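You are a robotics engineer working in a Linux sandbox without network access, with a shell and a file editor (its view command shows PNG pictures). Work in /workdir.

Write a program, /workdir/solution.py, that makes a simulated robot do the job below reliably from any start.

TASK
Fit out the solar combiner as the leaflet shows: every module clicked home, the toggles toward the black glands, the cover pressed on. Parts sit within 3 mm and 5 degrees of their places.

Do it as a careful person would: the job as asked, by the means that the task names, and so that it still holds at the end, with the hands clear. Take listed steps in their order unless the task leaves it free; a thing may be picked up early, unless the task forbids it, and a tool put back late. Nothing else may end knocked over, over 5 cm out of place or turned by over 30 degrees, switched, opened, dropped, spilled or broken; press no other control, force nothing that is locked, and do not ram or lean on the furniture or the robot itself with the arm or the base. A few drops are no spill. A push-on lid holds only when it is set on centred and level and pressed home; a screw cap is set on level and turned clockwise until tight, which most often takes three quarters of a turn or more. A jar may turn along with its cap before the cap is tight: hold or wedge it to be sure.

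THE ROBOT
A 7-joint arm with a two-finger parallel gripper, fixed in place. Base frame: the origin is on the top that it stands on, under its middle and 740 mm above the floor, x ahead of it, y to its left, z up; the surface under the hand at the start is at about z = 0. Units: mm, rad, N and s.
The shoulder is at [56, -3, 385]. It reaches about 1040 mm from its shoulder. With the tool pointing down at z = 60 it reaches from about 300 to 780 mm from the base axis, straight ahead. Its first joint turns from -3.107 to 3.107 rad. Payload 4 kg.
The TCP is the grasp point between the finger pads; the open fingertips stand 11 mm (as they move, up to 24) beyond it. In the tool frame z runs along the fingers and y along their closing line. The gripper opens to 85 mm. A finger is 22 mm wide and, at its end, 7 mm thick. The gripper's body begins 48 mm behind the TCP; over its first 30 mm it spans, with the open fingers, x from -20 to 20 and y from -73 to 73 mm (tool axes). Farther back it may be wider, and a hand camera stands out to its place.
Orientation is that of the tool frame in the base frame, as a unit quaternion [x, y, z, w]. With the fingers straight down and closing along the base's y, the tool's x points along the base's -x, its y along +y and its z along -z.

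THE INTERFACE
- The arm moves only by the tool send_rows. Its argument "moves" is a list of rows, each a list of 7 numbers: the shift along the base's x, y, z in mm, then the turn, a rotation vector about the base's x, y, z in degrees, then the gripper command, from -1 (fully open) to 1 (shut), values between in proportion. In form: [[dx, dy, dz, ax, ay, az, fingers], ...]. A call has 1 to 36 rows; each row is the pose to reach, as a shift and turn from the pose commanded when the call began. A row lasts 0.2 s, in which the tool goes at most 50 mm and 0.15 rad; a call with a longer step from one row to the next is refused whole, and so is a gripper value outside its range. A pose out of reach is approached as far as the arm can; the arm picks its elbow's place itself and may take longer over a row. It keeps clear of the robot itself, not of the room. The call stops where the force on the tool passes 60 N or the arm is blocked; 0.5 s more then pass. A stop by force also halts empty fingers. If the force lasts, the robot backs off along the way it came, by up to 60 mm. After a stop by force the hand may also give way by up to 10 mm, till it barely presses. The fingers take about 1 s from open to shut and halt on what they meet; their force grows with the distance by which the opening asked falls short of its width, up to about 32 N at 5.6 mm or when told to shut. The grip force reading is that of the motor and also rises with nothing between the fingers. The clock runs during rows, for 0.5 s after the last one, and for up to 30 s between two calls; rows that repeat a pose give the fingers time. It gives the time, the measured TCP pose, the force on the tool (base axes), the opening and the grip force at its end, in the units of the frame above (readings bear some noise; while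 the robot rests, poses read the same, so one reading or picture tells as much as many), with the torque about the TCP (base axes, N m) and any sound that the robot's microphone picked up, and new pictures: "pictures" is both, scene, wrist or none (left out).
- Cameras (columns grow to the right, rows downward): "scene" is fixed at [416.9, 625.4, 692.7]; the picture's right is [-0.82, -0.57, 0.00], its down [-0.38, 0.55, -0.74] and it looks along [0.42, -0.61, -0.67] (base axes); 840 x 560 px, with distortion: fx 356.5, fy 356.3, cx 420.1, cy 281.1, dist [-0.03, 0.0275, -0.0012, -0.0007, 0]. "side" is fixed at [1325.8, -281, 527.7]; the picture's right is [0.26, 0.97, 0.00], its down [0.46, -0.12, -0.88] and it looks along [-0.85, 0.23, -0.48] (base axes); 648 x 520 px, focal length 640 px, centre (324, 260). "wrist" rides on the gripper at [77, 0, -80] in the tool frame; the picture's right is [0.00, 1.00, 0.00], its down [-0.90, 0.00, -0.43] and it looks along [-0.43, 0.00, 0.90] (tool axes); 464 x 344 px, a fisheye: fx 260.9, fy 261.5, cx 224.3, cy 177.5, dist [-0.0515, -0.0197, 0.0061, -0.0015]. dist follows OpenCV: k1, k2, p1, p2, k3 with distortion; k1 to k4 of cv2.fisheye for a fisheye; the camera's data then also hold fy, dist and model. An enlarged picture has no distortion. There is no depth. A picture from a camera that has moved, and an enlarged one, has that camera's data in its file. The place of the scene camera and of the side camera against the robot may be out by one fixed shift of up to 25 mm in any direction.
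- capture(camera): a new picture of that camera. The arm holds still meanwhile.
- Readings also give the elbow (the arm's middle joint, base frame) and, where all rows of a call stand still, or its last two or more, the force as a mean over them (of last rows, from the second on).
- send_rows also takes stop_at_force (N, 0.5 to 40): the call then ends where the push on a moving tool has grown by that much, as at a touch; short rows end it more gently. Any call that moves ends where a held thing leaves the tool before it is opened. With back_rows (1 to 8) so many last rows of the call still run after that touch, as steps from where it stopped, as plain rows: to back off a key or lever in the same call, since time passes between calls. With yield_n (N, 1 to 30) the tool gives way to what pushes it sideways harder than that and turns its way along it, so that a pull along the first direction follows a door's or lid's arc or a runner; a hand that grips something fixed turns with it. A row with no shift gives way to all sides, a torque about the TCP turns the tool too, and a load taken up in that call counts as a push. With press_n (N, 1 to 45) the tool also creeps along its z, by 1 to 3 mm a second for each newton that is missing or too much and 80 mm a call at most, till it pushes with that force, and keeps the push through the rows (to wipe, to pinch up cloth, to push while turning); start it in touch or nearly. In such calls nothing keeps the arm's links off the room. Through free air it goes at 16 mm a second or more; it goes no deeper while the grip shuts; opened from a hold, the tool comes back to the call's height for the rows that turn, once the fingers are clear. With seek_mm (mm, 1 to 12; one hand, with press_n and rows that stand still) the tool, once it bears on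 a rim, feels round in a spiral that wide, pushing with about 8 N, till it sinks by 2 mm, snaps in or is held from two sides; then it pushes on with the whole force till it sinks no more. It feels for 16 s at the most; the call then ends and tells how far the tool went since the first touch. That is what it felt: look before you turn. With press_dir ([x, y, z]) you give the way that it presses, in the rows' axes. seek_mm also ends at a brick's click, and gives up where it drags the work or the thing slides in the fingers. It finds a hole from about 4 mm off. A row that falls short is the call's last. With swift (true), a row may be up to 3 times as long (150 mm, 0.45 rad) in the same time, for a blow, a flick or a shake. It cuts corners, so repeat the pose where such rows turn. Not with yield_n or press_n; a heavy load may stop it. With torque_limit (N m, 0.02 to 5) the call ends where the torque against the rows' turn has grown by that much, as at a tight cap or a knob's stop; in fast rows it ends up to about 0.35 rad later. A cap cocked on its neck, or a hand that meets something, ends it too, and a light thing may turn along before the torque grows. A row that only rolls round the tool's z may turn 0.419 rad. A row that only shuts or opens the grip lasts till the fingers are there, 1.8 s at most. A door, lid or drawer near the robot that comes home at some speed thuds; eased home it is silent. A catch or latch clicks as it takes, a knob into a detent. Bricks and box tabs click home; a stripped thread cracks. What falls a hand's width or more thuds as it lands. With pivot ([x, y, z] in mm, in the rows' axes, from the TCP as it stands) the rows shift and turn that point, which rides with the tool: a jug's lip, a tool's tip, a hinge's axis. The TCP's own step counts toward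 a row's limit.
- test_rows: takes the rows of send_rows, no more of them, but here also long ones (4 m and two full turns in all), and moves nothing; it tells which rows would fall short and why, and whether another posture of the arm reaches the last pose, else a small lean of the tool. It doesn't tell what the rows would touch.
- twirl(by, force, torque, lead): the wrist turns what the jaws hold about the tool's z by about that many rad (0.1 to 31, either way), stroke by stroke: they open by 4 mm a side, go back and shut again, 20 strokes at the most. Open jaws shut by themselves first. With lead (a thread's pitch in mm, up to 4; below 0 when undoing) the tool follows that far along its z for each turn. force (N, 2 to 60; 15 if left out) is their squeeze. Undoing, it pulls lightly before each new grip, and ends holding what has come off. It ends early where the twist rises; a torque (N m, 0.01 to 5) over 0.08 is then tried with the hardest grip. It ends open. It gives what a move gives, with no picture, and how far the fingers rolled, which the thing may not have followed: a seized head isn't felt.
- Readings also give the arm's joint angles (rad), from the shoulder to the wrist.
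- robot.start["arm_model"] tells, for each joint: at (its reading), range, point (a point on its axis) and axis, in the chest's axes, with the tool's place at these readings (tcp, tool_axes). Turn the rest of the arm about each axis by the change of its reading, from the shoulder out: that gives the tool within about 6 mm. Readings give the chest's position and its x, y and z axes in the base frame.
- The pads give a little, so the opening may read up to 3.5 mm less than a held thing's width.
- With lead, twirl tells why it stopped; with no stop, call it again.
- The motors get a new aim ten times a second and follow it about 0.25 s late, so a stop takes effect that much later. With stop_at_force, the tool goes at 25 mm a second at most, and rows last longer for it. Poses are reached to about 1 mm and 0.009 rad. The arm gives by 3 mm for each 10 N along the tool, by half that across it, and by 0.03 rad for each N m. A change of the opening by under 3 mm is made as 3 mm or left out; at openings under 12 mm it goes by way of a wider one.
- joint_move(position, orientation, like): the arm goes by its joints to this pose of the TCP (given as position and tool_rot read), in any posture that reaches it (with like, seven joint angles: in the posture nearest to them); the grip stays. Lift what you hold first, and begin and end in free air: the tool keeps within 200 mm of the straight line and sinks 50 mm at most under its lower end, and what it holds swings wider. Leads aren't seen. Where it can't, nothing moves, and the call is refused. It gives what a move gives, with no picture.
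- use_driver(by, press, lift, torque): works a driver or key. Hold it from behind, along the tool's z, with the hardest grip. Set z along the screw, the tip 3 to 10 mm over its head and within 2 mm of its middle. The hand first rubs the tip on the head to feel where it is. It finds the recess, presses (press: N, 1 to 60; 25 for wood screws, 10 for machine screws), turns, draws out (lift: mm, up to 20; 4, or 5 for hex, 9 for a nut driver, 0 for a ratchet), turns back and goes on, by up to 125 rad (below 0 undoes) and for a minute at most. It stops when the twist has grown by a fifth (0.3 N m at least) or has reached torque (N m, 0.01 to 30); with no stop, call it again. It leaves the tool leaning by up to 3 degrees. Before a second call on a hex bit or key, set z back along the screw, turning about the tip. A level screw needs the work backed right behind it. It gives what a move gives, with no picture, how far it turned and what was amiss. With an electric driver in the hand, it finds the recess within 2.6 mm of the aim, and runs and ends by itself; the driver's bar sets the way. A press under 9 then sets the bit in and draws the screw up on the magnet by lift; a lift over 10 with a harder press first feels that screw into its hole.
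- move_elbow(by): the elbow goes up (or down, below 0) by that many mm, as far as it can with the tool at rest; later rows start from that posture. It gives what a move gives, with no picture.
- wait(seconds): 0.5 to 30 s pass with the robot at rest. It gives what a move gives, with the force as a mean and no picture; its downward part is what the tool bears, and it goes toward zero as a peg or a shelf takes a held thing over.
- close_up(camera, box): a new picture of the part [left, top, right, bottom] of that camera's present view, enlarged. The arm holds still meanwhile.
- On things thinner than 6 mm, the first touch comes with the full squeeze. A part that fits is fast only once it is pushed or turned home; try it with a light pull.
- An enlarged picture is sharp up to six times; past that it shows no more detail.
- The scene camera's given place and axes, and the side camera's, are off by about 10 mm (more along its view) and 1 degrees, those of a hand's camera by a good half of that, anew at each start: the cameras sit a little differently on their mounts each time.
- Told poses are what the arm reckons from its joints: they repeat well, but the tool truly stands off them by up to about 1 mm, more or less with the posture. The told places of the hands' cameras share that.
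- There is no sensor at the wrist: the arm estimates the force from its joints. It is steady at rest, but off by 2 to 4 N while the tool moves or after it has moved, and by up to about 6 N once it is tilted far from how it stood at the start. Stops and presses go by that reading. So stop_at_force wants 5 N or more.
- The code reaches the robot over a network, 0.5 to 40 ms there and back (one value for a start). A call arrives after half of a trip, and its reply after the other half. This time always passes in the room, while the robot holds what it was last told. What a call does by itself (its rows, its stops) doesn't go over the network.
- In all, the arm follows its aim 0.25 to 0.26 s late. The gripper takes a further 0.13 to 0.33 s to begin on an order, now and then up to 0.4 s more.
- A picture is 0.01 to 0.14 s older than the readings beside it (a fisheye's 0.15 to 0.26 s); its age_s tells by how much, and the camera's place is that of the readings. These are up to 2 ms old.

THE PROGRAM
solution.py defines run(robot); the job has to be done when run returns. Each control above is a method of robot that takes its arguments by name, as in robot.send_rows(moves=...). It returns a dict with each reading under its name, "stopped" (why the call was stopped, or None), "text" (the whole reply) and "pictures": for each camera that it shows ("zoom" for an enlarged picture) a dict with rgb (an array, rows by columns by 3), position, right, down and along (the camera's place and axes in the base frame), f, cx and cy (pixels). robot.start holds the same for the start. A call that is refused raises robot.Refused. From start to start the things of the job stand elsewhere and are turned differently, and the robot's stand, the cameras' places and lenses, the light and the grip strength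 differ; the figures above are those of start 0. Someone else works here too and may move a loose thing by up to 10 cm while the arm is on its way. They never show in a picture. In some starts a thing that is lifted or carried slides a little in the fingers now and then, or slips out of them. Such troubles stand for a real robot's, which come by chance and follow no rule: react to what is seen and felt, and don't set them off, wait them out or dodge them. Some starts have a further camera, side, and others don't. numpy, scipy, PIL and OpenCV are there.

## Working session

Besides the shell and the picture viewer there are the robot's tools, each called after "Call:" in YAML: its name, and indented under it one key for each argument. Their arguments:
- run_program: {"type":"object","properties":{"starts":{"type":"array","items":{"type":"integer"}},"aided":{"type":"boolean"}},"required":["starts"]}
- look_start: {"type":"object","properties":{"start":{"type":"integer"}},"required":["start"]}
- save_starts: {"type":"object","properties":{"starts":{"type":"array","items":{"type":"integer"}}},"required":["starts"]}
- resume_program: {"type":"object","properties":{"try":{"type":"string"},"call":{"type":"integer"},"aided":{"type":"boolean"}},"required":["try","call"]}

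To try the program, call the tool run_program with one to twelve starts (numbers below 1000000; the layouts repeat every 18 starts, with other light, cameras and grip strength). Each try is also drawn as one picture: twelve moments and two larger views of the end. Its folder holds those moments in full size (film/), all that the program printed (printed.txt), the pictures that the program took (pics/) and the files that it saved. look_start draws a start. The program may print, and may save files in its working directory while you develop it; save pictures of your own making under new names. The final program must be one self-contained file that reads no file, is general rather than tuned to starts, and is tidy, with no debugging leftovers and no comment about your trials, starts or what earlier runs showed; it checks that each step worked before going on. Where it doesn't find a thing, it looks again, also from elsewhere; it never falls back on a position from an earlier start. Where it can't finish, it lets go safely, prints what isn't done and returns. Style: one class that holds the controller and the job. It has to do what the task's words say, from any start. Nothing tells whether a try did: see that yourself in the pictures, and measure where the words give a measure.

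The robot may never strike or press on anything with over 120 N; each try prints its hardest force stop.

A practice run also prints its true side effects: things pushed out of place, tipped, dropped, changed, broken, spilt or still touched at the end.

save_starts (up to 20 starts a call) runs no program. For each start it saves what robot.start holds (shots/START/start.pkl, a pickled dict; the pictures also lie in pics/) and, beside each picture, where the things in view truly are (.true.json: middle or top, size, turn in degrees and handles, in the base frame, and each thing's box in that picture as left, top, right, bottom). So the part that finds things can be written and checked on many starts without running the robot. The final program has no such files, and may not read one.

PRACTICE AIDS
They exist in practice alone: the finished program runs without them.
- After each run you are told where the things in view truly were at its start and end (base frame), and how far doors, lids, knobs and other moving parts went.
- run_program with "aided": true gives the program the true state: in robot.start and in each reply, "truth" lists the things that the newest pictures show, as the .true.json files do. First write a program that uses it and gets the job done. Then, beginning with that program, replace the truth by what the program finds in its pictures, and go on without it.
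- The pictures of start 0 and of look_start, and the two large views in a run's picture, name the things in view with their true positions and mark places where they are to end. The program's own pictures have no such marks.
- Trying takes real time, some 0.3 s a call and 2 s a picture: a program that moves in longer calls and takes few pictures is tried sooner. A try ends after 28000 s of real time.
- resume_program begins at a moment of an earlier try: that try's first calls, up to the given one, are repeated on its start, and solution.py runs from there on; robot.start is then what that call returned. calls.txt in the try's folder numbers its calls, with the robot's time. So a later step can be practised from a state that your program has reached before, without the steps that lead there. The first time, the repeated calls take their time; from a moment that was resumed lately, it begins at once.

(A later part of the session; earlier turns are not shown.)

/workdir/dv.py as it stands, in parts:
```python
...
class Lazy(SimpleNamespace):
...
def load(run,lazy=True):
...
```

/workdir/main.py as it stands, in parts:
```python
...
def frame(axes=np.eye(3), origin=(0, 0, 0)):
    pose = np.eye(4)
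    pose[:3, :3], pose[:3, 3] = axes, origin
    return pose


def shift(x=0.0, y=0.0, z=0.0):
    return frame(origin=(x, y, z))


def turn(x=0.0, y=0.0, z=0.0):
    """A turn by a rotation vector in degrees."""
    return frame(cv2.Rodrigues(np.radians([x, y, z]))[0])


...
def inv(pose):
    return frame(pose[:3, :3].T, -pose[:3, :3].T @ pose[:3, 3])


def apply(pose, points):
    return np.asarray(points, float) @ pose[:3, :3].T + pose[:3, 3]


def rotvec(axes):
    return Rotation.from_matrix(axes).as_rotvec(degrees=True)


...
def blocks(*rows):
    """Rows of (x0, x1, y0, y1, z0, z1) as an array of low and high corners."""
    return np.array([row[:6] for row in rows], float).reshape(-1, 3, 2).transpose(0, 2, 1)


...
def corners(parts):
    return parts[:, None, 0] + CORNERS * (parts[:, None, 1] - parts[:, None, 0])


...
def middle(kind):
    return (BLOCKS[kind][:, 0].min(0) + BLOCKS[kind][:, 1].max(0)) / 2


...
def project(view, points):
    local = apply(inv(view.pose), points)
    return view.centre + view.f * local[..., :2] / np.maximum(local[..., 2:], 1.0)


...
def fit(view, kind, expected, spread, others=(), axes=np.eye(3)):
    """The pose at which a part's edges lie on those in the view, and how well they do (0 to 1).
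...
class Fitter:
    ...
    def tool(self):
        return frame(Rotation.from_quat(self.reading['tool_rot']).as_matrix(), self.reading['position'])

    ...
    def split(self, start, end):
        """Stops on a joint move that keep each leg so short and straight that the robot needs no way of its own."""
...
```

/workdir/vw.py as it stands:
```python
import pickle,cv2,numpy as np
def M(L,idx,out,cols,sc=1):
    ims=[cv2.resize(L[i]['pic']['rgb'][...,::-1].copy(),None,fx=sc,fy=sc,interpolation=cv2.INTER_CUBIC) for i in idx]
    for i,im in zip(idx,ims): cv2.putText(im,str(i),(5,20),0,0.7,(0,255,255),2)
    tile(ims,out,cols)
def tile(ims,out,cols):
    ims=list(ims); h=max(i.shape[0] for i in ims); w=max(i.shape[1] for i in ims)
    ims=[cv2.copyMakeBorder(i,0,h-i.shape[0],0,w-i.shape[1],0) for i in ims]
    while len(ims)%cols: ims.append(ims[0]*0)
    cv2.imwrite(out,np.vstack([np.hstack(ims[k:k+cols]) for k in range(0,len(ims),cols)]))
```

```bash
cd /workdir; sed -n 1196,1240p runs/071_start720/calls.txt | tr '\n' ';'; echo; cat > h3.py <<'EOF'
from dv import *
import os
out=[]
for f in sorted(glob.glob('runs/*/log.pkl')):
    run=f.split('/')[1]
    if int(run[:3])<30: continue
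    try: L=load(run)
    except Exception as e: continue
    n=0
    for v in L['views']:
        if getattr(v,'held',None) and getattr(v,'truth',None):
            t=[t for t in v.truth if np.linalg.norm(t['centre']-apply(v.tool@v.held[1],middle(v.held[0])))<25 and max(t['size'])<220 and 'combiner' not in t['name']]
            if v.held[0]=='cover':
                t=[x for x in t if 'cover' in x['name']]
                out.append((run,{k:x for k,x in v.__dict__.items() if k not in('maps','truth','known','items')},t[0] if t else None)); n+=1
print(len(out),len({o[0] for o in out}),sum(o[2] is not None for o in out))
pickle.dump(out,open('covers.pkl','wb'))
print(out[-1][2])
EOF
python3 h3.py
```

```text
1196 1819.6 s send_rows;1197 1820.6 s wait;1198 1820.6 s close_up;1199 1824.7 s send_rows;1200 1825.8 s wait;1201 1825.8 s close_up;1202 1827.3 s send_rows;1203 1829.8 s send_rows;1204 1831.3 s send_rows;1205 1834.0 s send_rows;1206 1836.6 s send_rows;1207 1837.6 s wait;1208 1837.7 s close_up;1209 1840.1 s joint_move;1210 1841.9 s joint_move;1211 1842.9 s wait;1212 1842.9 s close_up;1213 1844.1 s send_rows;1214 1846.0 s send_rows;1215 1847.1 s wait;1216 1847.1 s close_up;1217 1849.8 s send_rows;1218 1851.6 s send_rows;1219 1854.2 s send_rows;1220 1855.2 s wait;1221 1855.2 s close_up;1222 1859.7 s send_rows;1223 1862.5 s joint_move;1224 1865.2 s joint_move;1225 1866.2 s wait;1226 1866.3 s close_up;1227 1869.2 s joint_move;1228 1871.9 s joint_move;1229 1872.6 s send_rows;1230 1873.7 s wait;1231 1873.7 s close_up;1232 1877.4 s send_rows;1233 1878.4 s wait;1234 1878.4 s close_up;1235 1880.3 s send_rows;1236 1882.7 s send_rows;1237 1884.0 s send_rows;1238 1886.7 s send_rows;1239 1888.1 s send_rows;1240 1889.1 s wait;
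673 73 672
{'name': 'clear cover', 'centre': [481.0, 145.0, 85.0], 'size': [196.0, 136.0, 77.0], 'yaw': -180.0, 'tilt': 0, 'foot_top_z': [46.0, 123.0]}
```

```bash
cd /workdir; sed -n 110,175p src/p1.py; cat > h4.py <<'EOF'
from dv import *
C=[(r,Lazy(**d),t) for r,d,t in pickle.load(open('covers.pkl','rb')) if t]
if __name__=='__main__':
    rows=[]
    for r,v,t in C:
        e=v.tool@v.held[1]; d=t['centre']-apply(e,[0,0,38.5]); rows.append(np.r_[d@e[:3,:3],t['tilt']-np.degrees(np.arccos(min(1,e[2,2])))])
    rows=np.array(rows); print(np.percentile(rows,[0,1,5,50,95,99,100],axis=0))
    for (r,v,t),x in zip(C,rows):
        if abs(x[2])>2 or abs(x[3])>2 or abs(x[0])>2.5: print(r,v.n,round(v.tool[2,3]),x,v.held[1][2,3].round(1),v.rgb.shape)
EOF
python3 h4.py
```

```text
            *[(x - 8, x + 8, -85, -68, 5, 21, 'gland') for x in (-66, -33, 0, 33, 66)]],
    'breaker': module(8.8, 5.7, 'blue'),
    'isolator': module(17.8, 14.1, 'red'),
    'surge base': [*pair(-17.8, 17.8, 17.85, 40, 0, 5, 'slate'), (-17.8, 17.8, -40, 40, 5, 22, 'slate'),
                   *pair(-17.8, 17.8, 23, 40, 22, 44, 'slate')],
    'cartridge': [(-8.85, 8.85, -22.5, 22.5, 0, 42, 'orange'), (-5, 5, -4, 4, 42, 42.1, 'green')],
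    'end stop': [*pair(-4.5, 4.5, 17.8, 22.5, 0, 5, 'yellow'), (-4.5, 4.5, -22.5, 22.5, 5, 33, 'yellow')],
    'cover': [(-98, 98, -68, 68, 0, 63, 'glass'), (-25, 25, -7, 7, 63, 77, 'handle')],
    'leaflet': [(-210, 210, 0, 3, 0, 300, 'label')],
    'leaflet foot': [(-250, 250, -50, 50, -1, 0, 'table'), (-210, 210, 0, 50, 0, 1, 'white')],
}
BLOCKS = {kind: blocks(*rows) for kind, rows in SHAPES.items()}
COVER_SHELL = blocks(*pair(-98, 98, 65, 68, 0, 63), (-98, -95, -68, 68, 0, 63), (95, 98, -68, 68, 0, 63),
                     (-98, 98, -68, 68, 60, 63))
COLOURS = {kind: np.array([row[6] for row in rows]) for kind, rows in SHAPES.items()}
CORNERS = np.array(list(itertools.product((0, 1), repeat=3)))
RESTS = {'upright': turn(), 'left': turn(y=-90), 'right': turn(y=90),
         'front': turn(x=-90), 'back': turn(x=90), 'over': turn(x=180)}

ONE_WAY_ROUND = ('breaker', 'isolator')
QUARTER_TURNS = Rotation.create_group('O').as_matrix()


@dataclass(eq=False)
class Part:
    """A part, how well it last matched a picture, and whether its toggle or window has been seen."""
    kind: str
    pose: np.ndarray
    merit: float = 1.0
    marked: bool = False
    inspected: bool = False

    @property
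    def centre(self):
        return apply(self.pose, middle(self.kind))

    @property
    def astray(self):
        """Whether it leans, or lies on something other than the table."""
        return abs(self.pose[2, :3]).max() < np.cos(np.radians(3)) or lowest(self.kind, self.pose) > 3


def opaque(kind):
    return BLOCKS[kind][COLOURS[kind] != 'glass']


def corners(parts):
    return parts[:, None, 0] + CORNERS * (parts[:, None, 1] - parts[:, None, 0])


@lru_cache(maxsize=None)
def middle(kind):
    return (BLOCKS[kind][:, 0].min(0) + BLOCKS[kind][:, 1].max(0)) / 2


def lowest(kind, pose):
    return apply(pose, corners(BLOCKS[kind]))[..., 2].min()


@lru_cache(maxsize=None)
def height(kind, rest):
    """How high the middle of a part is in a rest."""
    return -lowest(kind, RESTS[rest] @ shift(*-middle(kind)))


def resting(kind, rest, yaw, spot):
[[-4.68 -2.23 -9.71 -1.73]
 [-4.02 -1.4  -4.13 -0.56]
 [-3.31 -0.87 -0.31 -0.3 ]
 [ 0.28  0.28  1.79 -0.11]
 [ 1.89  1.43  8.62  2.72]
 [ 2.89  1.94 18.69  3.73]
 [ 3.72  2.36 20.54  4.45]]
030_start41 742 198 [ 0.04  0.2   3.54 -0.02] 90.5 (464, 464, 3)
030_start41 745 201 [ 0.3  -0.33  3.66 -0.23] 90.4 (464, 464, 3)
030_start41 749 111 [ 0.4  -0.33  3.56 -0.23] 90.4 (464, 464, 3)
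030_start42 540 199 [ 0.57 -0.8   2.48 -0.04] 90.5 (464, 464, 3)
030_start42 686 215 [-0.79 -0.34 12.85 -0.48] 101.6 (464, 464, 3)
030_start42 689 212 [-0.32 -1.1  13.15 -0.06] 101.6 (464, 464, 3)
030_start42 693 122 [-0.81 -0.5  13.15 -0.06] 101.6 (464, 464, 3)
030_start42 721 214 [-0.11 -0.07 14.06 -0.12] 102.2 (464, 464, 3)
030_start42 724 212 [-0.81 -0.97 13.66 -0.12] 102.2 (464, 464, 3)
030_start42 728 122 [-0.71 -0.67 13.36 -0.12] 102.2 (464, 464, 3)
030_start43 652 198 [-0.03  1.35  2.49 -0.21] 89.6 (464, 464, 3)
030_start43 655 214 [ 0.9   0.75  2.23 -0.25] 89.5 (464, 464, 3)
030_start43 658 134 [ 0.67  1.14  2.63 -0.13] 89.5 (464, 464, 3)
030_start50 683 198 [ 1.07  0.66  2.53 -0.13] 89.7 (464, 464, 3)
030_start50 686 215 [ 1.18  0.13  2.74 -0.25] 90.0 (464, 464, 3)
030_start50 689 135 [ 1.28  0.73  3.54 -0.25] 90.0 (464, 464, 3)
030_start51 573 197 [ 1.63 -0.75  3.23 -0.03] 89.6 (464, 464, 3)
030_start51 576 215 [ 2.21 -0.01  3.04 -0.18] 89.4 (464, 464, 3)
030_start51 579 135 [ 1.89  0.58  2.94 -0.18] 89.4 (464, 464, 3)
033_start38 693 198 [ 0.4  -0.45  2.22 -0.14] 89.6 (464, 464, 3)
033_start38 696 215 [ 0.42 -1.    2.44 -0.25] 89.5 (464, 464, 3)
033_start38 699 135 [ 0.84 -0.86  2.44 -0.25] 89.5 (464, 464, 3)
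033_start40 595 200 [-0.27  0.71 -3.15 -0.18] 90.1 (464, 464, 3)
033_start40 619 198 [ 0.59  0.28  2.4  -0.09] 89.4 (464, 464, 3)
033_start40 622 214 [ 0.82  0.38  2.67 -0.13] 89.2 (464, 464, 3)
033_start40 625 134 [ 0.82  0.8   2.36 -0.13] 89.2 (464, 464, 3)
033_start46 646 196 [ 1.01 -0.47  3.65 -0.26] 89.3 (464, 464, 3)
033_start46 649 214 [ 1.25  0.6   2.69 -0.19] 89.2 (464, 464, 3)
033_start46 652 134 [ 0.97  0.6   2.49 -0.19] 89.2 (464, 464, 3)
033_start49 578 196 [ 2.9  -0.13  4.64 -0.05] 89.4 (464, 464, 3)
033_start49 581 214 [ 2.65 -0.65  3.77 -0.19] 89.2 (464, 464, 3)
033_start49 584 134 [ 2.3  -0.72  3.66 -0.19] 89.2 (464, 464, 3)
035_start55 1173 199 [ 1.12  0.05  3.5  -0.06] 90.2 (464, 464, 3)
035_start55 1176 201 [-0.08 -0.84  2.47 -0.05] 90.1 (464, 464, 3)
035_start55 1180 111 [ 0.7  -0.48  3.27 -0.05] 90.1 (464, 464, 3)
035_start55 1246 223 [ 0.42  0.97  2.06 -0.23] 87.6 (464, 464, 3)
035_start55 1253 108 [ 0.13  0.76  2.47 -0.18] 88.1 (464, 464, 3)
035_start56 1119 198 [ 0.69 -0.95  3.65 -0.03] 89.8 (464, 464, 3)
035_start59 1383 199 [ 0.45  0.1   2.49 -0.14] 89.9 (464, 464, 3)
035_start59 1386 201 [ 0.59 -0.05  2.54 -0.2 ] 89.9 (464, 464, 3)
035_start59 1511 225 [ 0.88 -1.48  3.5  -0.65] 91.2 (464, 464, 3)
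035_start59 1514 200 [ 1.36 -1.18  2.77  0.72] 91.2 (464, 464, 3)
035_start59 1518 111 [ 0.47 -0.38  2.27  0.72] 91.2 (464, 464, 3)
036_start56 1460 197 [ 2.2   0.35  3.13 -0.02] 89.7 (464, 464, 3)
036_start56 1463 215 [ 0.57  0.58  3.36 -0.29] 89.5 (464, 464, 3)
036_start56 1466 135 [ 0.79  0.36  3.36 -0.29] 89.5 (464, 464, 3)
036_start56 1482 134 [1.87 0.58 2.78 0.4 ] 89.5 (464, 464, 3)
036_start56 1498 134 [3.05 0.78 3.58 3.64] 89.5 (464, 464, 3)
036_start56 1504 134 [3.04 0.55 4.06 3.87] 89.5 (464, 464, 3)
036_start56 1511 134 [2.1  0.48 3.65 3.62] 89.5 (464, 464, 3)
036_start56 1530 201 [1.78 0.67 4.26 1.54] 89.5 (464, 464, 3)
036_start56 1533 200 [2.04 0.59 4.16 0.79] 89.5 (464, 464, 3)
036_start56 1537 110 [1.92 0.4  3.86 0.79] 89.5 (464, 464, 3)
036_start56 1570 134 [ 0.18  0.68 -3.24  0.83] 89.5 (464, 464, 3)
036_start56 1575 217 [-0.26  0.7  14.42  0.65] 107.0 (464, 464, 3)
036_start56 1578 217 [-0.53 -0.17 14.53  1.83] 107.0 (464, 464, 3)
036_start56 1582 127 [-0.45 -0.12 14.23  1.83] 107.0 (464, 464, 3)
036_start56 1624 135 [1.81 0.51 1.49 2.74] 89.6 (464, 464, 3)
036_start56 1640 135 [ 1.45 -0.1   1.48  3.42] 89.6 (464, 464, 3)
036_start56 1672 134 [0.6  1.2  1.79 2.86] 89.6 (464, 464, 3)
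036_start56 1691 200 [-0.29 -0.45  2.59  0.78] 89.6 (464, 464, 3)
036_start56 1694 200 [ 0.19 -0.82  2.49  0.85] 89.6 (464, 464, 3)
036_start56 1698 110 [-0.56 -0.33  2.39  0.85] 89.6 (464, 464, 3)
036_start56 1740 134 [1.24 0.18 1.62 2.31] 89.5 (464, 464, 3)
036_start56 1756 134 [1.05 0.16 1.63 3.71] 89.5 (464, 464, 3)
036_start56 1762 134 [1.6  0.41 1.72 3.78] 89.5 (464, 464, 3)
036_start56 1778 134 [1.33 0.16 1.93 2.71] 89.5 (464, 464, 3)
036_start56 1788 200 [1.16 0.54 1.82 2.46] 89.5 (464, 464, 3)
036_start56 1837 134 [1.24 0.38 1.95 2.51] 89.4 (464, 464, 3)
036_start56 1853 134 [ 1.69 -0.39  1.42  4.13] 89.4 (464, 464, 3)
036_start56 1907 199 [0.31 0.26 2.54 0.9 ] 89.4 (464, 464, 3)
036_start56 1911 110 [-0.23  0.41  2.44  0.9 ] 89.4 (464, 464, 3)
036_start56 1934 231 [ 0.73  0.77 17.76 -0.21] 106.5 (464, 464, 3)
036_start56 1939 231 [ 1.04  0.88 20.24 -0.31] 109.0 (464, 464, 3)
036_start56 1942 219 [ 1.35  0.29 20.54 -0.15] 109.0 (464, 464, 3)
036_start56 1946 129 [ 1.45  0.25 20.33 -0.06] 109.0 (464, 464, 3)
036_start56 2009 134 [1.69 1.25 0.49 3.68] 89.0 (464, 464, 3)
036_start56 2079 198 [1.87 1.1  3.48 0.95] 89.1 (464, 464, 3)
036_start56 2082 214 [1.07 1.44 2.82 0.85] 88.8 (464, 464, 3)
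036_start56 2085 134 [1.57 1.08 2.72 0.85] 88.8 (464, 464, 3)
036_start56 2104 134 [1.83 1.04 3.52 3.65] 88.8 (464, 464, 3)
036_start56 2120 134 [1.39 0.03 3.52 1.78] 88.8 (464, 464, 3)
036_start56 2139 134 [1.53 0.24 3.71 2.53] 88.8 (464, 464, 3)
036_start56 2158 134 [1.89 0.66 4.8  2.25] 88.8 (464, 464, 3)
036_start56 2177 200 [1.15 0.93 4.41 1.46] 88.8 (464, 464, 3)
036_start56 2180 198 [1.38 0.58 4.93 0.68] 88.8 (464, 464, 3)
036_start56 2184 109 [1.12 1.24 4.03 0.68] 88.8 (464, 464, 3)
036_start56 2240 134 [1.12 0.74 0.71 3.51] 88.8 (464, 464, 3)
036_start56 2247 134 [1.07 0.42 0.3  2.61] 88.8 (464, 464, 3)
036_start56 2304 198 [ 0.17  0.31  2.09 -0.07] 89.5 (464, 464, 3)
036_start56 2342 134 [2.39 0.81 2.66 3.81] 89.2 (464, 464, 3)
036_start56 2349 134 [2.06 0.92 2.45 2.81] 89.2 (464, 464, 3)
036_start56 2365 134 [0.54 0.77 2.15 1.47] 89.2 (464, 464, 3)
036_start56 2384 200 [1.65 0.54 2.65 2.8 ] 89.2 (464, 464, 3)
036_start56 2408 198 [ 0.49  0.62  2.16 -0.08] 89.8 (464, 464, 3)
036_start56 2411 215 [-0.22 -0.02  2.2  -0.24] 89.9 (464, 464, 3)
036_start56 2430 135 [2.4  0.41 2.42 3.5 ] 89.9 (464, 464, 3)
036_start56 2437 135 [1.8  0.15 2.79 3.49] 89.9 (464, 464, 3)
036_start56 2453 135 [ 1.54  0.1  -0.39  2.97] 89.9 (464, 464, 3)
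036_start56 2460 134 [ 1.5   0.18 -6.01  1.3 ] 89.9 (464, 464, 3)
036_start56 2465 210 [1.62 0.73 3.44 1.28] 99.1 (464, 464, 3)
036_start56 2468 209 [1.2  0.3  3.57 0.71] 99.1 (464, 464, 3)
036_start56 2472 119 [0.67 0.8  3.97 0.71] 99.1 (464, 464, 3)
036_start56 2537 239 [-0.17  0.78  4.65  0.5 ] 90.6 (464, 464, 3)
036_start56 2541 200 [-0.39  0.85  4.44  0.74] 90.3 (464, 464, 3)
036_start56 2545 110 [-0.68  0.53  4.34  0.75] 90.3 (464, 464, 3)
036_start56 2607 134 [1.16 0.57 2.11 2.57] 89.5 (464, 464, 3)
036_start56 2623 134 [1.54 0.1  1.81 3.42] 89.5 (464, 464, 3)
036_start56 2639 135 [0.2  0.28 2.31 1.51] 89.5 (464, 464, 3)
036_start56 2655 135 [0.16 1.18 2.42 1.26] 89.5 (464, 464, 3)
036_start56 2674 200 [-0.57  0.23  2.01  0.78] 89.5 (464, 464, 3)
036_start56 2677 199 [-0.04 -0.02  2.8   0.65] 89.5 (464, 464, 3)
036_start56 2681 110 [-0.24  0.16  2.5   0.69] 89.5 (464, 464, 3)
036_start56 2723 135 [1.74 0.93 1.43 2.68] 89.5 (464, 464, 3)
036_start56 2739 135 [1.53 0.39 1.22 3.74] 89.5 (464, 464, 3)
036_start56 2755 134 [1.44 1.03 1.7  3.05] 89.5 (464, 464, 3)
036_start56 2771 134 [0.51 0.6  1.82 2.26] 89.5 (464, 464, 3)
036_start56 2790 201 [-0.5   0.47  2.23  1.33] 89.5 (464, 464, 3)
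036_start56 2793 199 [-0.09  0.6   2.72  0.99] 89.5 (464, 464, 3)
036_start56 2797 110 [0.17 0.75 2.42 0.99] 89.5 (464, 464, 3)
036_start56 2823 134 [-1.04  0.65 -2.66 -0.14] 89.1 (464, 464, 3)
036_start56 2828 210 [-0.78  1.14  7.15 -0.21] 99.3 (464, 464, 3)
036_start56 2831 209 [-0.77  1.18  7.55 -0.36] 99.3 (464, 464, 3)
036_start56 2835 120 [-0.87  1.35  7.25 -0.36] 99.3 (464, 464, 3)
036_start56 2877 134 [1.37 0.59 0.9  2.33] 89.5 (464, 464, 3)
036_start56 2893 134 [1.57 0.6  0.97 4.45] 89.5 (464, 464, 3)
036_start56 2898 134 [1.38 0.73 1.88 3.79] 89.5 (464, 464, 3)
036_start56 2914 134 [1.21 0.86 1.79 3.59] 89.5 (464, 464, 3)
036_start56 2933 200 [0.26 0.96 2.19 0.66] 89.5 (464, 464, 3)
036_start56 2936 199 [ 0.11  0.9  -3.31  0.85] 89.5 (464, 464, 3)
036_start56 2940 110 [ 0.25  0.87 -3.81  0.85] 89.5 (464, 464, 3)
036_start56 2992 210 [-0.18  0.62 11.38 -0.13] 99.6 (464, 464, 3)
036_start56 2995 209 [-0.37  1.21 10.78 -0.23] 99.6 (464, 464, 3)
036_start56 2999 116 [2.28 1.44 7.79 0.73] 96.7 (464, 464, 3)
036_start56 3019 199 [-0.23  1.   -2.42 -0.03] 89.4 (464, 464, 3)
036_start56 3022 223 [-0.24  0.64  5.56 -0.13] 98.3 (464, 464, 3)
036_start56 3027 223 [-0.17  0.57  5.46 -0.13] 98.3 (464, 464, 3)
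036_start56 3030 208 [ 0.1   0.72  6.66 -0.2 ] 98.3 (464, 464, 3)
036_start56 3034 118 [ 0.45  0.92  5.96 -0.2 ] 98.3 (464, 464, 3)
036_start56 3076 134 [1.71 0.41 0.81 3.72] 89.4 (464, 464, 3)
036_start56 3092 134 [0.94 0.57 0.9  3.24] 89.4 (464, 464, 3)
036_start56 3124 134 [0.43 1.02 2.02 1.24] 89.4 (464, 464, 3)
036_start56 3143 200 [-0.52  0.05  2.4   0.4 ] 89.4 (464, 464, 3)
036_start56 3146 199 [0.41 0.23 2.7  0.89] 89.4 (464, 464, 3)
036_start56 3206 135 [1.54 0.54 0.33 3.52] 89.4 (464, 464, 3)
036_start56 3222 134 [0.77 0.73 1.33 3.51] 89.4 (464, 464, 3)
036_start56 3230 200 [0.96 0.32 0.72 3.72] 89.4 (464, 464, 3)
036_start56 3233 199 [1.84 0.52 0.72 2.89] 89.4 (464, 464, 3)
036_start56 3237 109 [1.22 1.2  0.62 2.89] 89.4 (464, 464, 3)
039_start101 891 197 [ 0.43  0.02  3.46 -0.15] 89.0 (464, 464, 3)
039_start101 894 214 [ 0.34 -0.01  3.18 -0.05] 89.0 (464, 464, 3)
039_start101 897 134 [ 1.14  0.08  3.28 -0.05] 89.0 (464, 464, 3)
039_start102 689 194 [ 2.97 -0.36  5.71 -0.7 ] 89.6 (464, 464, 3)
039_start102 692 215 [ 2.51  0.22  5.26 -0.2 ] 89.4 (464, 464, 3)
039_start102 695 134 [ 3.01  0.32  5.46 -0.2 ] 89.4 (464, 464, 3)
039_start103 761 198 [ 0.98 -1.53  2.5  -1.73] 89.6 (464, 464, 3)
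039_start103 764 215 [ 0.83 -0.98  2.67  1.98] 89.9 (464, 464, 3)
039_start103 767 136 [ 0.76 -0.76  2.87  0.98] 89.9 (464, 464, 3)
039_start104 690 215 [ 0.8   1.22  2.44 -0.2 ] 89.5 (464, 464, 3)
044_start105 341 109 [-2.57  1.68  1.54 -0.1 ] 89.2 (464, 464, 3)
044_start105 519 199 [-3.84  0.94  0.14 -0.02] 89.8 (464, 464, 3)
044_start105 522 200 [-3.6   1.22  0.44 -0.06] 90.1 (464, 464, 3)
044_start105 526 115 [ 0.21  1.11  5.47 -0.18] 94.8 (464, 464, 3)
044_start105 546 199 [-3.73  1.99  0.07 -0.1 ] 89.8 (464, 464, 3)
044_start105 549 201 [-2.93  1.91  2.93  1.92] 91.5 (464, 464, 3)
044_start105 553 111 [-3.2   1.75  2.93  1.92] 91.5 (464, 464, 3)
044_start105 573 200 [-3.63  1.06  0.49 -0.04] 90.6 (464, 464, 3)
044_start105 580 112 [-3.31  1.13  2.35  1.89] 92.0 (464, 464, 3)
044_start105 600 199 [-3.31  1.25  1.11 -0.09] 89.6 (464, 464, 3)
044_start105 603 199 [-3.23  1.08  0.02 -0.22] 89.1 (464, 464, 3)
044_start105 607 109 [-3.25  1.31 -0.38 -0.22] 89.1 (464, 464, 3)
044_start105 627 200 [-3.64  1.58  0.01 -0.07] 90.3 (464, 464, 3)
044_start105 630 200 [-3.68  2.09 -0.19 -0.11] 90.2 (464, 464, 3)
044_start105 634 110 [-3.46  2.1   0.41 -0.11] 90.2 (464, 464, 3)
044_start105 654 199 [-2.82  1.92  1.39 -0.11] 90.0 (464, 464, 3)
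044_start105 657 200 [-3.08  1.06  0.78 -0.09] 89.8 (464, 464, 3)
044_start105 661 110 [-3.11  1.51  0.58 -0.09] 89.8 (464, 464, 3)
044_start105 681 200 [-3.11  2.32  0.02 -0.05] 89.2 (464, 464, 3)
044_start105 684 199 [-3.24  2.36 -0.58 -0.09] 88.5 (464, 464, 3)
044_start105 688 108 [-3.4   2.03 -0.48 -0.09] 88.5 (464, 464, 3)
044_start105 708 199 [-3.26  1.88  0.92 -0.03] 89.8 (464, 464, 3)
044_start105 711 200 [-3.44  1.74  0.42 -0.08] 89.4 (464, 464, 3)
044_start105 715 109 [-3.57  1.78 -0.18 -0.08] 89.4 (464, 464, 3)
044_start105 735 200 [-2.74  1.02 -7.17  0.86] 89.8 (464, 464, 3)
044_start105 738 200 [-2.85  1.33 -7.75  0.77] 89.3 (464, 464, 3)
044_start105 742 114 [-3.15  1.27 -2.02  0.7 ] 95.0 (464, 464, 3)
044_start105 762 199 [-3.66  1.52  0.97 -0.04] 89.6 (464, 464, 3)
044_start105 765 199 [-2.97  0.88  0.57 -0.08] 89.4 (464, 464, 3)
044_start105 769 109 [-3.43  1.08  0.87 -0.08] 89.4 (464, 464, 3)
044_start105 789 199 [-2.68  1.56  0.62 -0.03] 90.1 (464, 464, 3)
044_start105 792 199 [-3.07  1.41  0.71 -0.06] 89.6 (464, 464, 3)
044_start105 796 110 [-2.65  1.88  0.51 -0.06] 89.6 (464, 464, 3)
044_start105 819 199 [-2.77  1.34 -0.17 -0.05] 89.0 (464, 464, 3)
044_start105 843 199 [-3.15  1.82  1.32 -0.13] 89.5 (464, 464, 3)
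044_start105 846 199 [-3.64  1.72  0.52 -0.06] 89.1 (464, 464, 3)
044_start105 850 109 [-3.02  1.85  0.52 -0.06] 89.1 (464, 464, 3)
044_start105 870 199 [-2.98  1.27  0.85 -0.04] 89.5 (464, 464, 3)
044_start105 873 200 [-3.41  1.19  0.15 -0.09] 89.2 (464, 464, 3)
044_start105 877 109 [-2.69  1.14  0.35 -0.09] 89.2 (464, 464, 3)
044_start105 897 199 [-3.15  1.61  1.14 -0.02] 89.5 (464, 464, 3)
044_start105 900 199 [-3.37  1.62  0.64 -0.05] 89.1 (464, 464, 3)
044_start105 904 111 [-2.12  0.89  2.04  1.71] 90.7 (464, 464, 3)
044_start105 924 199 [-3.96  1.59  1.02 -0.01] 89.6 (464, 464, 3)
044_start105 927 199 [-4.01  0.84  0.63 -0.05] 89.3 (464, 464, 3)
044_start105 931 109 [-3.14  1.34  0.42 -0.05] 89.3 (464, 464, 3)
044_start105 951 200 [-3.46  1.09  0.54 -0.04] 89.7 (464, 464, 3)
044_start105 954 199 [-4.21  1.15 -0.57 -0.07] 89.3 (464, 464, 3)
044_start105 958 109 [-4.14  1.42  0.43 -0.07] 89.3 (464, 464, 3)
044_start105 1002 200 [-4.39  0.6   0.57 -0.25] 89.7 (464, 464, 3)
044_start105 1006 112 [-3.31  0.24  3.19  2.88] 91.4 (464, 464, 3)
044_start105 1026 199 [-4.03 -0.3   0.71 -0.02] 89.5 (464, 464, 3)
044_start105 1029 205 [ 0.3   0.09  7.08 -0.16] 95.7 (464, 464, 3)
044_start105 1033 115 [ 0.1   0.19  6.98 -0.16] 95.7 (464, 464, 3)
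044_start105 1053 199 [-3.92  0.02  1.17 -0.04] 89.9 (464, 464, 3)
044_start105 1056 206 [ 0.55  0.48  6.8  -0.12] 96.0 (464, 464, 3)
044_start105 1060 116 [ 0.35  0.28  6.7  -0.12] 96.0 (464, 464, 3)
044_start105 1080 200 [-3.74  0.65  0.74 -0.03] 89.9 (464, 464, 3)
044_start105 1083 202 [-3.42  0.03  3.67  2.83] 92.1 (464, 464, 3)
044_start105 1087 112 [-3.22  0.63  3.47  2.83] 92.1 (464, 464, 3)
044_start105 1107 199 [-3.11 -0.04  0.18 -0.07] 90.0 (464, 464, 3)
044_start105 1110 206 [ 0.26  0.13  7.02 -0.23] 96.3 (464, 464, 3)
044_start105 1114 117 [ 0.26  0.03  6.12 -0.23] 96.3 (464, 464, 3)
044_start105 1137 199 [-4.01  0.65  1.08 -0.14] 89.6 (464, 464, 3)
044_start105 1140 199 [-3.8   0.13  0.89 -0.1 ] 89.2 (464, 464, 3)
044_start105 1144 109 [-3.8   0.33 -0.01 -0.1 ] 89.2 (464, 464, 3)
044_start105 1164 199 [-4.21  0.91  1.07 -0.09] 89.7 (464, 464, 3)
044_start105 1167 206 [-0.09  0.63  7.57 -0.08] 96.0 (464, 464, 3)
044_start105 1171 116 [ 0.21  0.33  6.77 -0.08] 96.0 (464, 464, 3)
044_start105 1191 199 [-3.48 -0.1   0.87 -0.02] 89.5 (464, 464, 3)
044_start105 1194 201 [-3.19  0.22  3.84  2.65] 91.6 (464, 464, 3)
044_start105 1198 112 [-3.69  0.92  3.34  2.65] 91.6 (464, 464, 3)
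044_start105 1218 200 [-4.68  0.36  0.35 -0.07] 89.5 (464, 464, 3)
044_start105 1221 206 [-0.72 -0.32  6.57 -0.18] 95.7 (464, 464, 3)
044_start105 1225 116 [-0.92  0.27  6.27 -0.18] 95.7 (464, 464, 3)
044_start105 1245 199 [-4.57 -0.12  0.86 -0.11] 89.8 (464, 464, 3)
044_start105 1248 206 [-0.07  0.57  7.13 -0.18] 96.7 (464, 464, 3)
044_start105 1252 116 [-0.07  0.27  6.84 -0.28] 96.7 (464, 464, 3)
044_start106 1664 198 [ 0.1   0.65  2.26 -0.15] 89.6 (464, 464, 3)
044_start106 1719 221 [ 0.31  1.51  3.15 -0.34] 88.0 (464, 464, 3)
044_start106 1722 197 [ 0.26  0.62  3.03 -0.3 ] 87.9 (464, 464, 3)
044_start106 1726 108 [-0.04  0.22  2.73 -0.3 ] 87.9 (464, 464, 3)
044_start107 2032 199 [-1.66  1.05  2.87  0.92] 89.1 (464, 464, 3)
044_start107 2772 228 [-0.25  0.91  3.88 -1.29] 88.6 (464, 464, 3)
044_start107 2775 200 [0.6  0.67 3.59 0.83] 88.3 (464, 464, 3)
044_start107 2779 109 [0.14 0.95 3.8  0.68] 88.3 (464, 464, 3)
044_start107 2806 214 [-1.11 -0.15 -6.47 -0.19] 89.0 (464, 464, 3)
044_start108 1773 198 [ 0.83  0.65  2.13 -0.03] 89.9 (464, 464, 3)
044_start108 1776 214 [ 0.17  1.21  2.78 -0.18] 89.7 (464, 464, 3)
044_start108 1779 135 [ 0.66  0.72  2.28 -0.18] 89.7 (464, 464, 3)
044_start109 1399 200 [ 0.58 -0.17  2.59 -0.08] 90.7 (464, 464, 3)
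044_start109 1403 201 [ 1.09  0.63  2.72 -0.18] 90.6 (464, 464, 3)
044_start109 2608 231 [ 0.58 -0.28  2.51  0.02] 86.6 (464, 464, 3)
044_start109 2611 200 [-0.72 -0.18 -2.29  0.86] 86.2 (464, 464, 3)
044_start109 2615 115 [-1.69  0.44  3.79  0.93] 91.5 (464, 464, 3)
046_start105 1634 198 [-0.71 -1.78  3.23 -0.07] 89.8 (464, 464, 3)
046_start105 1690 221 [ 2.36 -1.57  5.51 -0.86] 88.8 (464, 464, 3)
046_start105 1693 198 [ 1.9  -1.62  5.7   0.72] 88.6 (464, 464, 3)
046_start105 1697 109 [ 1.45 -2.23  5.4   0.72] 88.6 (464, 464, 3)
046_start110 1295 198 [ 0.14 -0.68  2.18 -0.02] 89.7 (464, 464, 3)
046_start110 1351 222 [ 1.13 -0.44  3.37 -0.25] 88.1 (464, 464, 3)
046_start110 1354 198 [ 1.11 -0.29  4.09 -0.24] 88.1 (464, 464, 3)
046_start110 1358 108 [ 0.62 -0.61  3.29 -0.08] 88.1 (464, 464, 3)
046_start111 1386 225 [2.44 0.71 3.16 0.69] 89.7 (464, 464, 3)
046_start111 1389 199 [2.65 1.   2.63 1.73] 89.4 (464, 464, 3)
046_start111 1393 110 [1.99 1.24 2.23 1.79] 89.4 (464, 464, 3)
046_start112 1269 199 [ 0.57  0.69  3.24 -0.16] 90.5 (464, 464, 3)
046_start112 1272 202 [ 0.56  0.15  4.29 -0.24] 90.5 (464, 464, 3)
046_start112 1276 111 [ 1.21  0.42  3.59 -0.24] 90.5 (464, 464, 3)
046_start112 1355 227 [ 2.09 -0.2   3.84 -1.51] 88.5 (464, 464, 3)
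046_start112 1358 198 [ 2.88 -0.38  3.37  0.77] 88.1 (464, 464, 3)
046_start112 1362 108 [ 2.31 -0.17  3.47  0.77] 88.1 (464, 464, 3)
047_start107 1505 196 [ 0.95 -0.3   3.58 -0.07] 89.2 (464, 464, 3)
047_start107 1509 215 [ 0.1   1.1   4.31 -0.23] 89.6 (464, 464, 3)
047_start107 1512 134 [ 0.3   0.7   4.81 -0.23] 89.6 (464, 464, 3)
048_start113 1559 198 [-0.36  0.14  3.64 -0.16] 90.6 (464, 464, 3)
048_start113 1562 202 [ 0.54  0.84  3.29 -0.09] 90.5 (464, 464, 3)
048_start113 1566 111 [-0.36  0.84  3.6  -0.08] 90.5 (464, 464, 3)
048_start114 1103 118 [-0.17  0.35  5.16 -0.21] 97.4 (464, 464, 3)
048_start114 1432 223 [ 0.05  0.63 -9.71 -0.33] 88.2 (464, 464, 3)
048_start114 1435 213 [-0.11  0.1   5.33 -0.2 ] 102.6 (464, 464, 3)
048_start114 1439 122 [-0.02  0.2   4.63 -0.2 ] 102.6 (464, 464, 3)
048_start114 1465 215 [ 0.69  0.26  2.51 -0.14] 89.8 (464, 464, 3)
048_start114 1470 217 [ 1.1   0.55 19.76 -0.12] 107.2 (464, 464, 3)
048_start114 1473 217 [ 1.1   0.85 19.26 -0.12] 107.2 (464, 464, 3)
048_start114 1477 127 [ 0.5   0.55 19.66 -0.12] 107.2 (464, 464, 3)
048_start114 1503 215 [ 0.83 -0.66  2.59 -0.09] 90.0 (464, 464, 3)
048_start114 1506 135 [ 0.83  0.14  2.39 -0.09] 90.0 (464, 464, 3)
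048_start115 1569 228 [ 1.68  0.3   4.2  -0.59] 88.1 (464, 464, 3)
048_start115 1572 197 [1.74 0.15 4.04 0.87] 87.8 (464, 464, 3)
048_start115 1576 108 [1.93 0.35 3.44 0.87] 87.8 (464, 464, 3)
048_start115 1604 214 [ 0.79 -0.97 -2.89 -0.23] 89.1 (464, 464, 3)
048_start115 1609 214 [ 1.12 -0.96  3.63 -0.3 ] 96.5 (464, 464, 3)
048_start115 1612 206 [ 1.41 -1.04 -2.26 -0.15] 96.5 (464, 464, 3)
048_start115 1616 134 [ 0.88  0.07 15.11 -0.15] 113.5 (464, 464, 3)
048_start115 1668 215 [ 1.01  0.44 -4.34 -0.2 ] 89.8 (464, 464, 3)
048_start115 1673 215 [ 0.97  0.58  2.86 -0.17] 97.0 (464, 464, 3)
048_start115 1676 207 [ 1.11  0.97  2.86 -0.23] 97.0 (464, 464, 3)
048_start115 1680 117 [ 0.12  0.27  3.26 -0.15] 97.0 (464, 464, 3)
048_start116 1309 196 [ 1.89  0.59  3.95 -0.22] 89.9 (464, 464, 3)
048_start116 1364 230 [0.77 1.1  3.05 0.98] 89.7 (464, 464, 3)
048_start116 1368 199 [0.59 1.23 2.46 0.92] 89.4 (464, 464, 3)
048_start116 1372 109 [0.39 1.53 2.66 0.92] 89.4 (464, 464, 3)
048_start117 1364 197 [ 1.48 -0.64  3.2  -0.08] 89.5 (464, 464, 3)
048_start117 1423 223 [ 1.17  0.55  2.31 -0.52] 88.0 (464, 464, 3)
048_start117 1426 198 [ 1.33  0.52  2.75 -0.19] 87.8 (464, 464, 3)
048_start117 1430 108 [ 1.71  0.19  2.35 -0.19] 87.8 (464, 464, 3)
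048_start117 1457 219 [ 1.47  0.07  6.28 -0.21] 94.2 (464, 464, 3)
048_start117 1462 219 [ 1.82 -0.27 12.03 -0.19] 99.9 (464, 464, 3)
048_start117 1465 210 [ 1.33 -0.86 11.53 -0.24] 99.9 (464, 464, 3)
048_start117 1469 116 [ 3.72 -0.53  1.21  0.72] 96.2 (464, 464, 3)
049_start110 898 215 [ 0.6   0.57  2.25 -0.18] 89.6 (464, 464, 3)
049_start110 901 135 [ 0.39  0.36  2.55 -0.18] 89.6 (464, 464, 3)
050_start119 827 198 [-1.05  0.34  2.28 -0.11] 89.2 (464, 464, 3)
050_start120 1103 197 [ 0.95  0.2   3.71 -0.33] 89.3 (464, 464, 3)
050_start120 1106 214 [ 1.15  0.06  3.45 -0.23] 89.2 (464, 464, 3)
050_start120 1109 134 [ 0.75 -0.05  3.35 -0.2 ] 89.2 (464, 464, 3)
050_start121 1074 198 [-0.06  0.18  2.22 -0.07] 89.2 (464, 464, 3)
050_start122 797 198 [ 0.38  0.43  2.53 -0.18] 89.9 (464, 464, 3)
050_start122 800 215 [ 1.53  0.31  2.08 -0.13] 89.8 (464, 464, 3)
050_start122 803 135 [ 1.23  0.41  2.48 -0.13] 89.8 (464, 464, 3)
050_start123 641 198 [ 0.03 -0.71  2.38 -0.08] 89.4 (464, 464, 3)
050_start123 644 214 [ 1.84 -0.85  2.49 -0.28] 89.2 (464, 464, 3)
050_start123 647 134 [ 1.   -0.71  2.39 -0.28] 89.2 (464, 464, 3)
050_start124 862 198 [ 0.33  0.45  2.03 -0.09] 89.5 (464, 464, 3)
050_start124 865 215 [ 1.44  0.12  2.55 -0.2 ] 89.7 (464, 464, 3)
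050_start124 868 135 [ 1.16  0.69  2.05 -0.2 ] 89.7 (464, 464, 3)
052_start204 586 200 [ 1.16  0.61  2.83 -0.24] 90.6 (464, 464, 3)
052_start206 695 198 [ 1.31  0.94  2.11 -0.03] 89.7 (464, 464, 3)
052_start206 698 215 [ 0.81  0.96  2.5  -0.25] 89.7 (464, 464, 3)
052_start206 701 135 [ 0.87  1.17  2.1  -0.25] 89.7 (464, 464, 3)
053_start204 613 203 [-0.19  0.54  2.75  0.35] 90.8 (464, 464, 3)
053_start204 617 200 [ 0.82 -0.76 -4.05 -0.26] 90.6 (464, 464, 3)
053_start204 621 121 [ 0.6  -0.3   6.6  -0.17] 100.6 (464, 464, 3)
054_start209 771 197 [ 0.5   0.25  3.39 -0.08] 89.6 (464, 464, 3)
054_start209 774 214 [ 0.82  0.32  3.58 -0.07] 89.6 (464, 464, 3)
054_start209 777 134 [-0.08  0.52  3.68 -0.07] 89.6 (464, 464, 3)
054_start210 731 197 [ 1.08 -0.11  3.07 -0.3 ] 89.8 (464, 464, 3)
054_start210 734 215 [ 1.48  0.07  3.01 -0.23] 89.6 (464, 464, 3)
054_start210 737 135 [ 1.58  0.27  3.01 -0.23] 89.6 (464, 464, 3)
054_start211 636 198 [ 0.87  0.05  2.41 -0.11] 89.4 (464, 464, 3)
056_start213 676 198 [ 0.71 -0.12  2.01 -0.04] 89.5 (464, 464, 3)
056_start214 714 198 [ 0.91 -0.86  2.59 -0.2 ] 89.8 (464, 464, 3)
056_start214 717 214 [ 1.23 -0.45 -3.3   0.94] 89.4 (464, 464, 3)
056_start214 722 214 [ 1.51 -0.45  3.34  0.89] 96.1 (464, 464, 3)
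056_start214 725 206 [ 1.17 -0.38  2.63 -0.23] 96.1 (464, 464, 3)
056_start214 729 116 [ 0.78  0.02  3.23 -0.23] 96.1 (464, 464, 3)
056_start214 755 215 [-0.09 -0.42 -5.79 -0.4 ] 89.4 (464, 464, 3)
056_start215 835 195 [ 2.24  0.61  5.59 -0.12] 89.9 (464, 464, 3)
056_start215 839 215 [ 2.13 -0.06  4.82 -0.07] 89.6 (464, 464, 3)
056_start215 842 135 [ 2.13 -0.97  5.12 -0.07] 89.6 (464, 464, 3)
056_start217 653 200 [ 1.52 -0.81  2.3   0.55] 90.5 (464, 464, 3)
056_start217 657 202 [ 0.85 -0.32  2.13 -0.22] 90.3 (464, 464, 3)
056_start217 661 111 [ 1.11  0.11  2.63 -0.22] 90.3 (464, 464, 3)
056_start218 729 214 [ 0.13 -0.55  2.38 -0.18] 89.4 (464, 464, 3)
059_start204 601 111 [ 1.12  0.1   2.17 -0.2 ] 90.6 (464, 464, 3)
059_start204 793 199 [ 0.75 -1.15 -2.23 -0.54] 89.4 (464, 464, 3)
059_start204 797 214 [-1.15 -0.67 12.28  0.75] 104.1 (464, 464, 3)
059_start204 801 124 [-0.86 -0.57 12.79  0.75] 104.1 (464, 464, 3)
059_start207 1020 217 [ 1.02  0.06 18.15 -0.2 ] 106.3 (464, 464, 3)
059_start207 1023 216 [ 0.94 -0.04 17.84 -0.3 ] 106.3 (464, 464, 3)
059_start207 1027 127 [ 0.07 -0.28 18.04 -0.12] 106.3 (464, 464, 3)
059_start207 1058 214 [-0.33 -0.61  8.59 -0.16] 96.9 (464, 464, 3)
059_start207 1061 206 [-0.45 -0.14  9.09 -0.23] 96.9 (464, 464, 3)
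059_start207 1065 117 [ 0.3  -0.12  8.79 -0.21] 96.9 (464, 464, 3)
059_start207 1096 217 [ 1.07  0.22 18.52 -0.03] 106.6 (464, 464, 3)
059_start207 1099 217 [ 1.01 -0.02 18.42 -0.31] 106.6 (464, 464, 3)
059_start207 1103 127 [ 0.77  0.35 19.12 -0.31] 106.6 (464, 464, 3)
059_start207 1134 214 [ 0.09  0.16  9.46 -0.22] 97.2 (464, 464, 3)
059_start207 1137 207 [-0.5  -0.96  8.65 -0.24] 97.2 (464, 464, 3)
059_start207 1141 117 [ 0.16 -0.42  9.56 -0.24] 97.2 (464, 464, 3)
059_start207 1167 214 [-0.01 -0.22 -3.44 -0.22] 89.0 (464, 464, 3)
059_start207 1172 214 [-0.06 -0.22  3.21 -0.16] 95.5 (464, 464, 3)
059_start207 1175 205 [-0.04 -0.5   2.71 -0.2 ] 95.5 (464, 464, 3)
059_start207 1179 116 [ 0.07 -0.1   3.21 -0.2 ] 95.5 (464, 464, 3)
059_start207 1202 199 [ 0.14  0.39  2.05 -0.12] 89.4 (464, 464, 3)
059_start305 1016 197 [-0.65  0.43  2.64 -0.09] 89.5 (464, 464, 3)
059_start305 1020 214 [-1.06 -0.05 -3.48 -0.05] 89.5 (464, 464, 3)
059_start305 1025 214 [-1.02  0.08  4.11 -0.08] 97.0 (464, 464, 3)
059_start305 1029 162 [-0.52  0.33  3.81 -0.1 ] 97.0 (464, 464, 3)
059_start305 1033 117 [-1.34  0.55  4.41 -0.1 ] 97.0 (464, 464, 3)
059_start305 1109 224 [3.36 1.34 3.12 0.96] 88.8 (464, 464, 3)
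059_start305 1113 153 [1.41 0.25 2.27 0.77] 88.6 (464, 464, 3)
059_start305 1171 199 [ 0.6  -0.09  2.16 -0.15] 89.4 (464, 464, 3)
059_start305 1174 214 [ 0.76 -0.29  2.12 -0.14] 89.1 (464, 464, 3)
059_start306 925 198 [-0.71 -0.1   2.31 -0.03] 90.0 (464, 464, 3)
059_start306 929 215 [-0.95  0.07  2.13 -0.21] 89.8 (464, 464, 3)
059_start306 932 135 [-1.16  0.14  2.34 -0.21] 89.8 (464, 464, 3)
061_start403 733 153 [ 0.28 -0.16  2.08 -0.05] 89.6 (464, 464, 3)
061_start403 738 215 [ 1.24 -0.16  2.16 -0.22] 89.6 (464, 464, 3)
061_start403 741 135 [ 0.82 -0.16  2.26 -0.22] 89.6 (464, 464, 3)
064_start412 721 153 [ 0.69  0.17  2.29 -0.08] 89.8 (464, 464, 3)
064_start412 726 215 [ 1.24  0.22  2.02 -0.26] 89.6 (464, 464, 3)
064_start412 729 135 [ 0.88 -0.41  2.02 -0.26] 89.6 (464, 464, 3)
065_start412 706 153 [ 0.81 -0.71  2.32 -0.18] 89.6 (464, 464, 3)
065_start412 711 215 [ 0.41 -0.05  2.24 -0.09] 89.4 (464, 464, 3)
068_start513 1060 198 [ 2.06 -0.97  3.37 -0.15] 89.6 (464, 464, 3)
068_start513 1063 215 [ 1.75 -0.42  2.99 -0.22] 89.9 (464, 464, 3)
068_start513 1066 135 [ 1.85 -0.22  3.19 -0.22] 89.9 (464, 464, 3)
069_start600 1555 198 [ 0.29 -0.19  3.16 -0.23] 90.8 (464, 464, 3)
069_start600 1559 201 [-0.84  0.89  2.58 -0.14] 90.8 (464, 464, 3)
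069_start600 1563 111 [ 0.26  0.89  2.78 -0.14] 90.8 (464, 464, 3)
069_start601 1203 152 [ 1.26  1.68  2.47 -0.05] 89.5 (464, 464, 3)
069_start601 1208 214 [ 0.85  0.75  2.4  -0.1 ] 89.4 (464, 464, 3)
069_start601 1211 135 [ 1.48  1.24  2.2  -0.1 ] 89.4 (464, 464, 3)
069_start603 1361 198 [ 0.15 -0.4   2.63 -0.14] 89.2 (464, 464, 3)
069_start603 1364 214 [ 1.39  0.16  2.06 -0.31] 89.1 (464, 464, 3)
069_start604 1186 151 [ 1.25  0.19  5.31 -0.21] 89.4 (464, 464, 3)
069_start604 1191 214 [ 2.09 -0.09  5.48 -0.38] 89.2 (464, 464, 3)
069_start604 1194 135 [ 1.54  0.17  4.96 -0.13] 89.2 (464, 464, 3)
069_start605 586 198 [-0.1  -0.54  2.4  -0.15] 89.3 (464, 464, 3)
069_start605 594 115 [ 1.36  0.23  5.69 -0.14] 95.2 (464, 464, 3)
069_start605 1807 198 [ 0.76 -0.16  2.88 -0.15] 89.3 (464, 464, 3)
```

```bash
cd /workdir; cat > h5.py <<'EOF'
from h4 import *
import main
from multiprocessing import Pool
NOM=shift(0.3,0,89.5)@turn(y=180)
def job(k):
    r,v,t=C[k]; v=SimpleNamespace(**v.__dict__,image=v.image); axes=v.tool[:3,:3]
    h=v.held[1].copy()
    if abs(h[2,2])<0.999: return None
    nom=frame(np.round(h[:3,:3]),[0,0,89.5])
    if abs(h[0,3])>6: return None
    e=v.tool@nom; true=(t['centre']-apply(e,[0,0,38.5]))@e[:3,:3]
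    def off(p): d=inv(e)@p; return np.r_[apply(d,[0,0,38.5])-[0,0,38.5],rotvec(d[:3,:3])]
    def gs(slides):
        lower=[shift(z=-s)@e for s in slides]
        return [fit(v,'cover',e,(0.5,0.4,0.3,0.15,0.3,0.15),axes=axes),*[fit(v,'cover',p,(0.5,0.5,2.5,0.3,0.3,0.3)) for p in lower[1:]],*[fit(v,'cover',p,(3,0.4,3,0.3,4,0.3),axes=axes) for p in lower]]
    old=[np.r_[m,off(p)] for p,m in gs((0,6,12,18))]
    v.screens=v.screens+[(blocks((-88,88,-58,58,62,80)),e)]
    new=[np.r_[m,off(p)] for p,m in gs((0,6,12,18))]
    return k,true,t['tilt'],np.array(old),np.array(new)
if __name__=='__main__':
    with Pool(2) as P: R=[x for x in P.map(job,range(len(C))) if x]
    pickle.dump(R,open('h5.pkl','wb')); print(len(R))
EOF
time python3 h5.py
cat > h6.py <<'EOF'
from h4 import *
R=pickle.load(open('h5.pkl','rb'))
T=np.array([r[1] for r in R]); tilt=np.array([r[2] for r in R])
print('true z pct',np.percentile(T[:,2],[0,2,5,25,50,75,95,100]))
D=np.array([0,.08,.08,.08,.2,.2,.2,.2])
for name,i in (('old',3),('new',4)):
    G=np.array([r[i] for r in R]); b=(G[:,:,0]-D).argmax(1); est=G[np.arange(len(G)),b]
    still=(T[:,2]>-1)&(tilt<2); slid=T[:,2]<-2.5
    print(name,'still',still.sum(),'picked',np.bincount(b[still],minlength=8),'slid',slid.sum(),np.bincount(b[slid],minlength=8),'merit0',np.percentile(G[still,0,0],[0,5,50,95]))
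    err=est[:,3]-T[:,2]; print('  err',np.percentile(err,[0,1,5,50,95,99,100]))
    print('  free fit err z',np.percentile(G[still,4,3]-T[still,2],[0,5,50,95,100]),'merit',np.percentile(G[still,4,0],[0,5,50,95]))
EOF
python3 h6.py
```

```text
600
true z pct [-9.3  -6.1  -3.4   0.6   1.3   2.2   4.39  6.57]
old still 477 picked [454   4   4   2   2  11   0   0] slid 49 [ 4 28  9  4  0  0  4  0] merit0 [0.26 0.37 0.56 0.66]
  err [-18.44 -13.77  -6.62  -1.63  -0.19   1.7    5.69]
  free fit err z [-8.01 -5.9  -3.64 -1.86 -0.4 ] merit [0.36 0.45 0.59 0.7 ]
new still 477 picked [79 73 59 49 13 48 96 60] slid 49 [ 3  2 18  9  0  1  3 13] merit0 [0.07 0.14 0.37 0.57]
  err [-23.31 -20.89 -19.54 -11.88  -1.41  -0.61   7.61]
  free fit err z [-6.81 -4.59 -1.81 -0.05  1.  ] merit [0.23 0.3  0.57 0.71]
real	0m47.938s
user	1m27.780s
sys	0m0.982s
```

```bash
cd /workdir; cat > h7.py <<'EOF'
from h4 import *
R=pickle.load(open('h5.pkl','rb')); ims=[]
still=[r for r in R if r[1][2]>-1 and r[2]<1 and int(C[r[0]][0][:3])>49]; slid=[r for r in R if r[1][2]<-4 and r[2]<2]
for r in [still[3],still[40],still[77],still[110],slid[-1],slid[-8]]:
    run,v,t=C[r[0]]; h=v.held[1]; e=v.tool@frame(np.round(h[:3,:3]),[0,0,89.5])@shift(*r[1])
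    v.screens=[]; im=v.rgb[...,::-1].copy(); a=cv2.resize(im,None,fx=2.5,fy=2.5,interpolation=cv2.INTER_CUBIC)
    for p in project(v,apply(e,corners(BLOCKS['cover']).reshape(-1,3))): cv2.circle(a,tuple(((p+.5)*2.5-.5).astype(int)),3,(0,0,255),-1)
    a=a[250:700,260:900].copy(); cv2.putText(a,f'{run} {v.n} {r[1].round(1)}',(5,20),0,.6,(0,255,255),2); ims.append(a)
cv2.imwrite('v/a.png',np.vstack([np.hstack(ims[k:k+3]) for k in (0,3)]))
EOF
python3 h7.py
```

```text
(no output)
```

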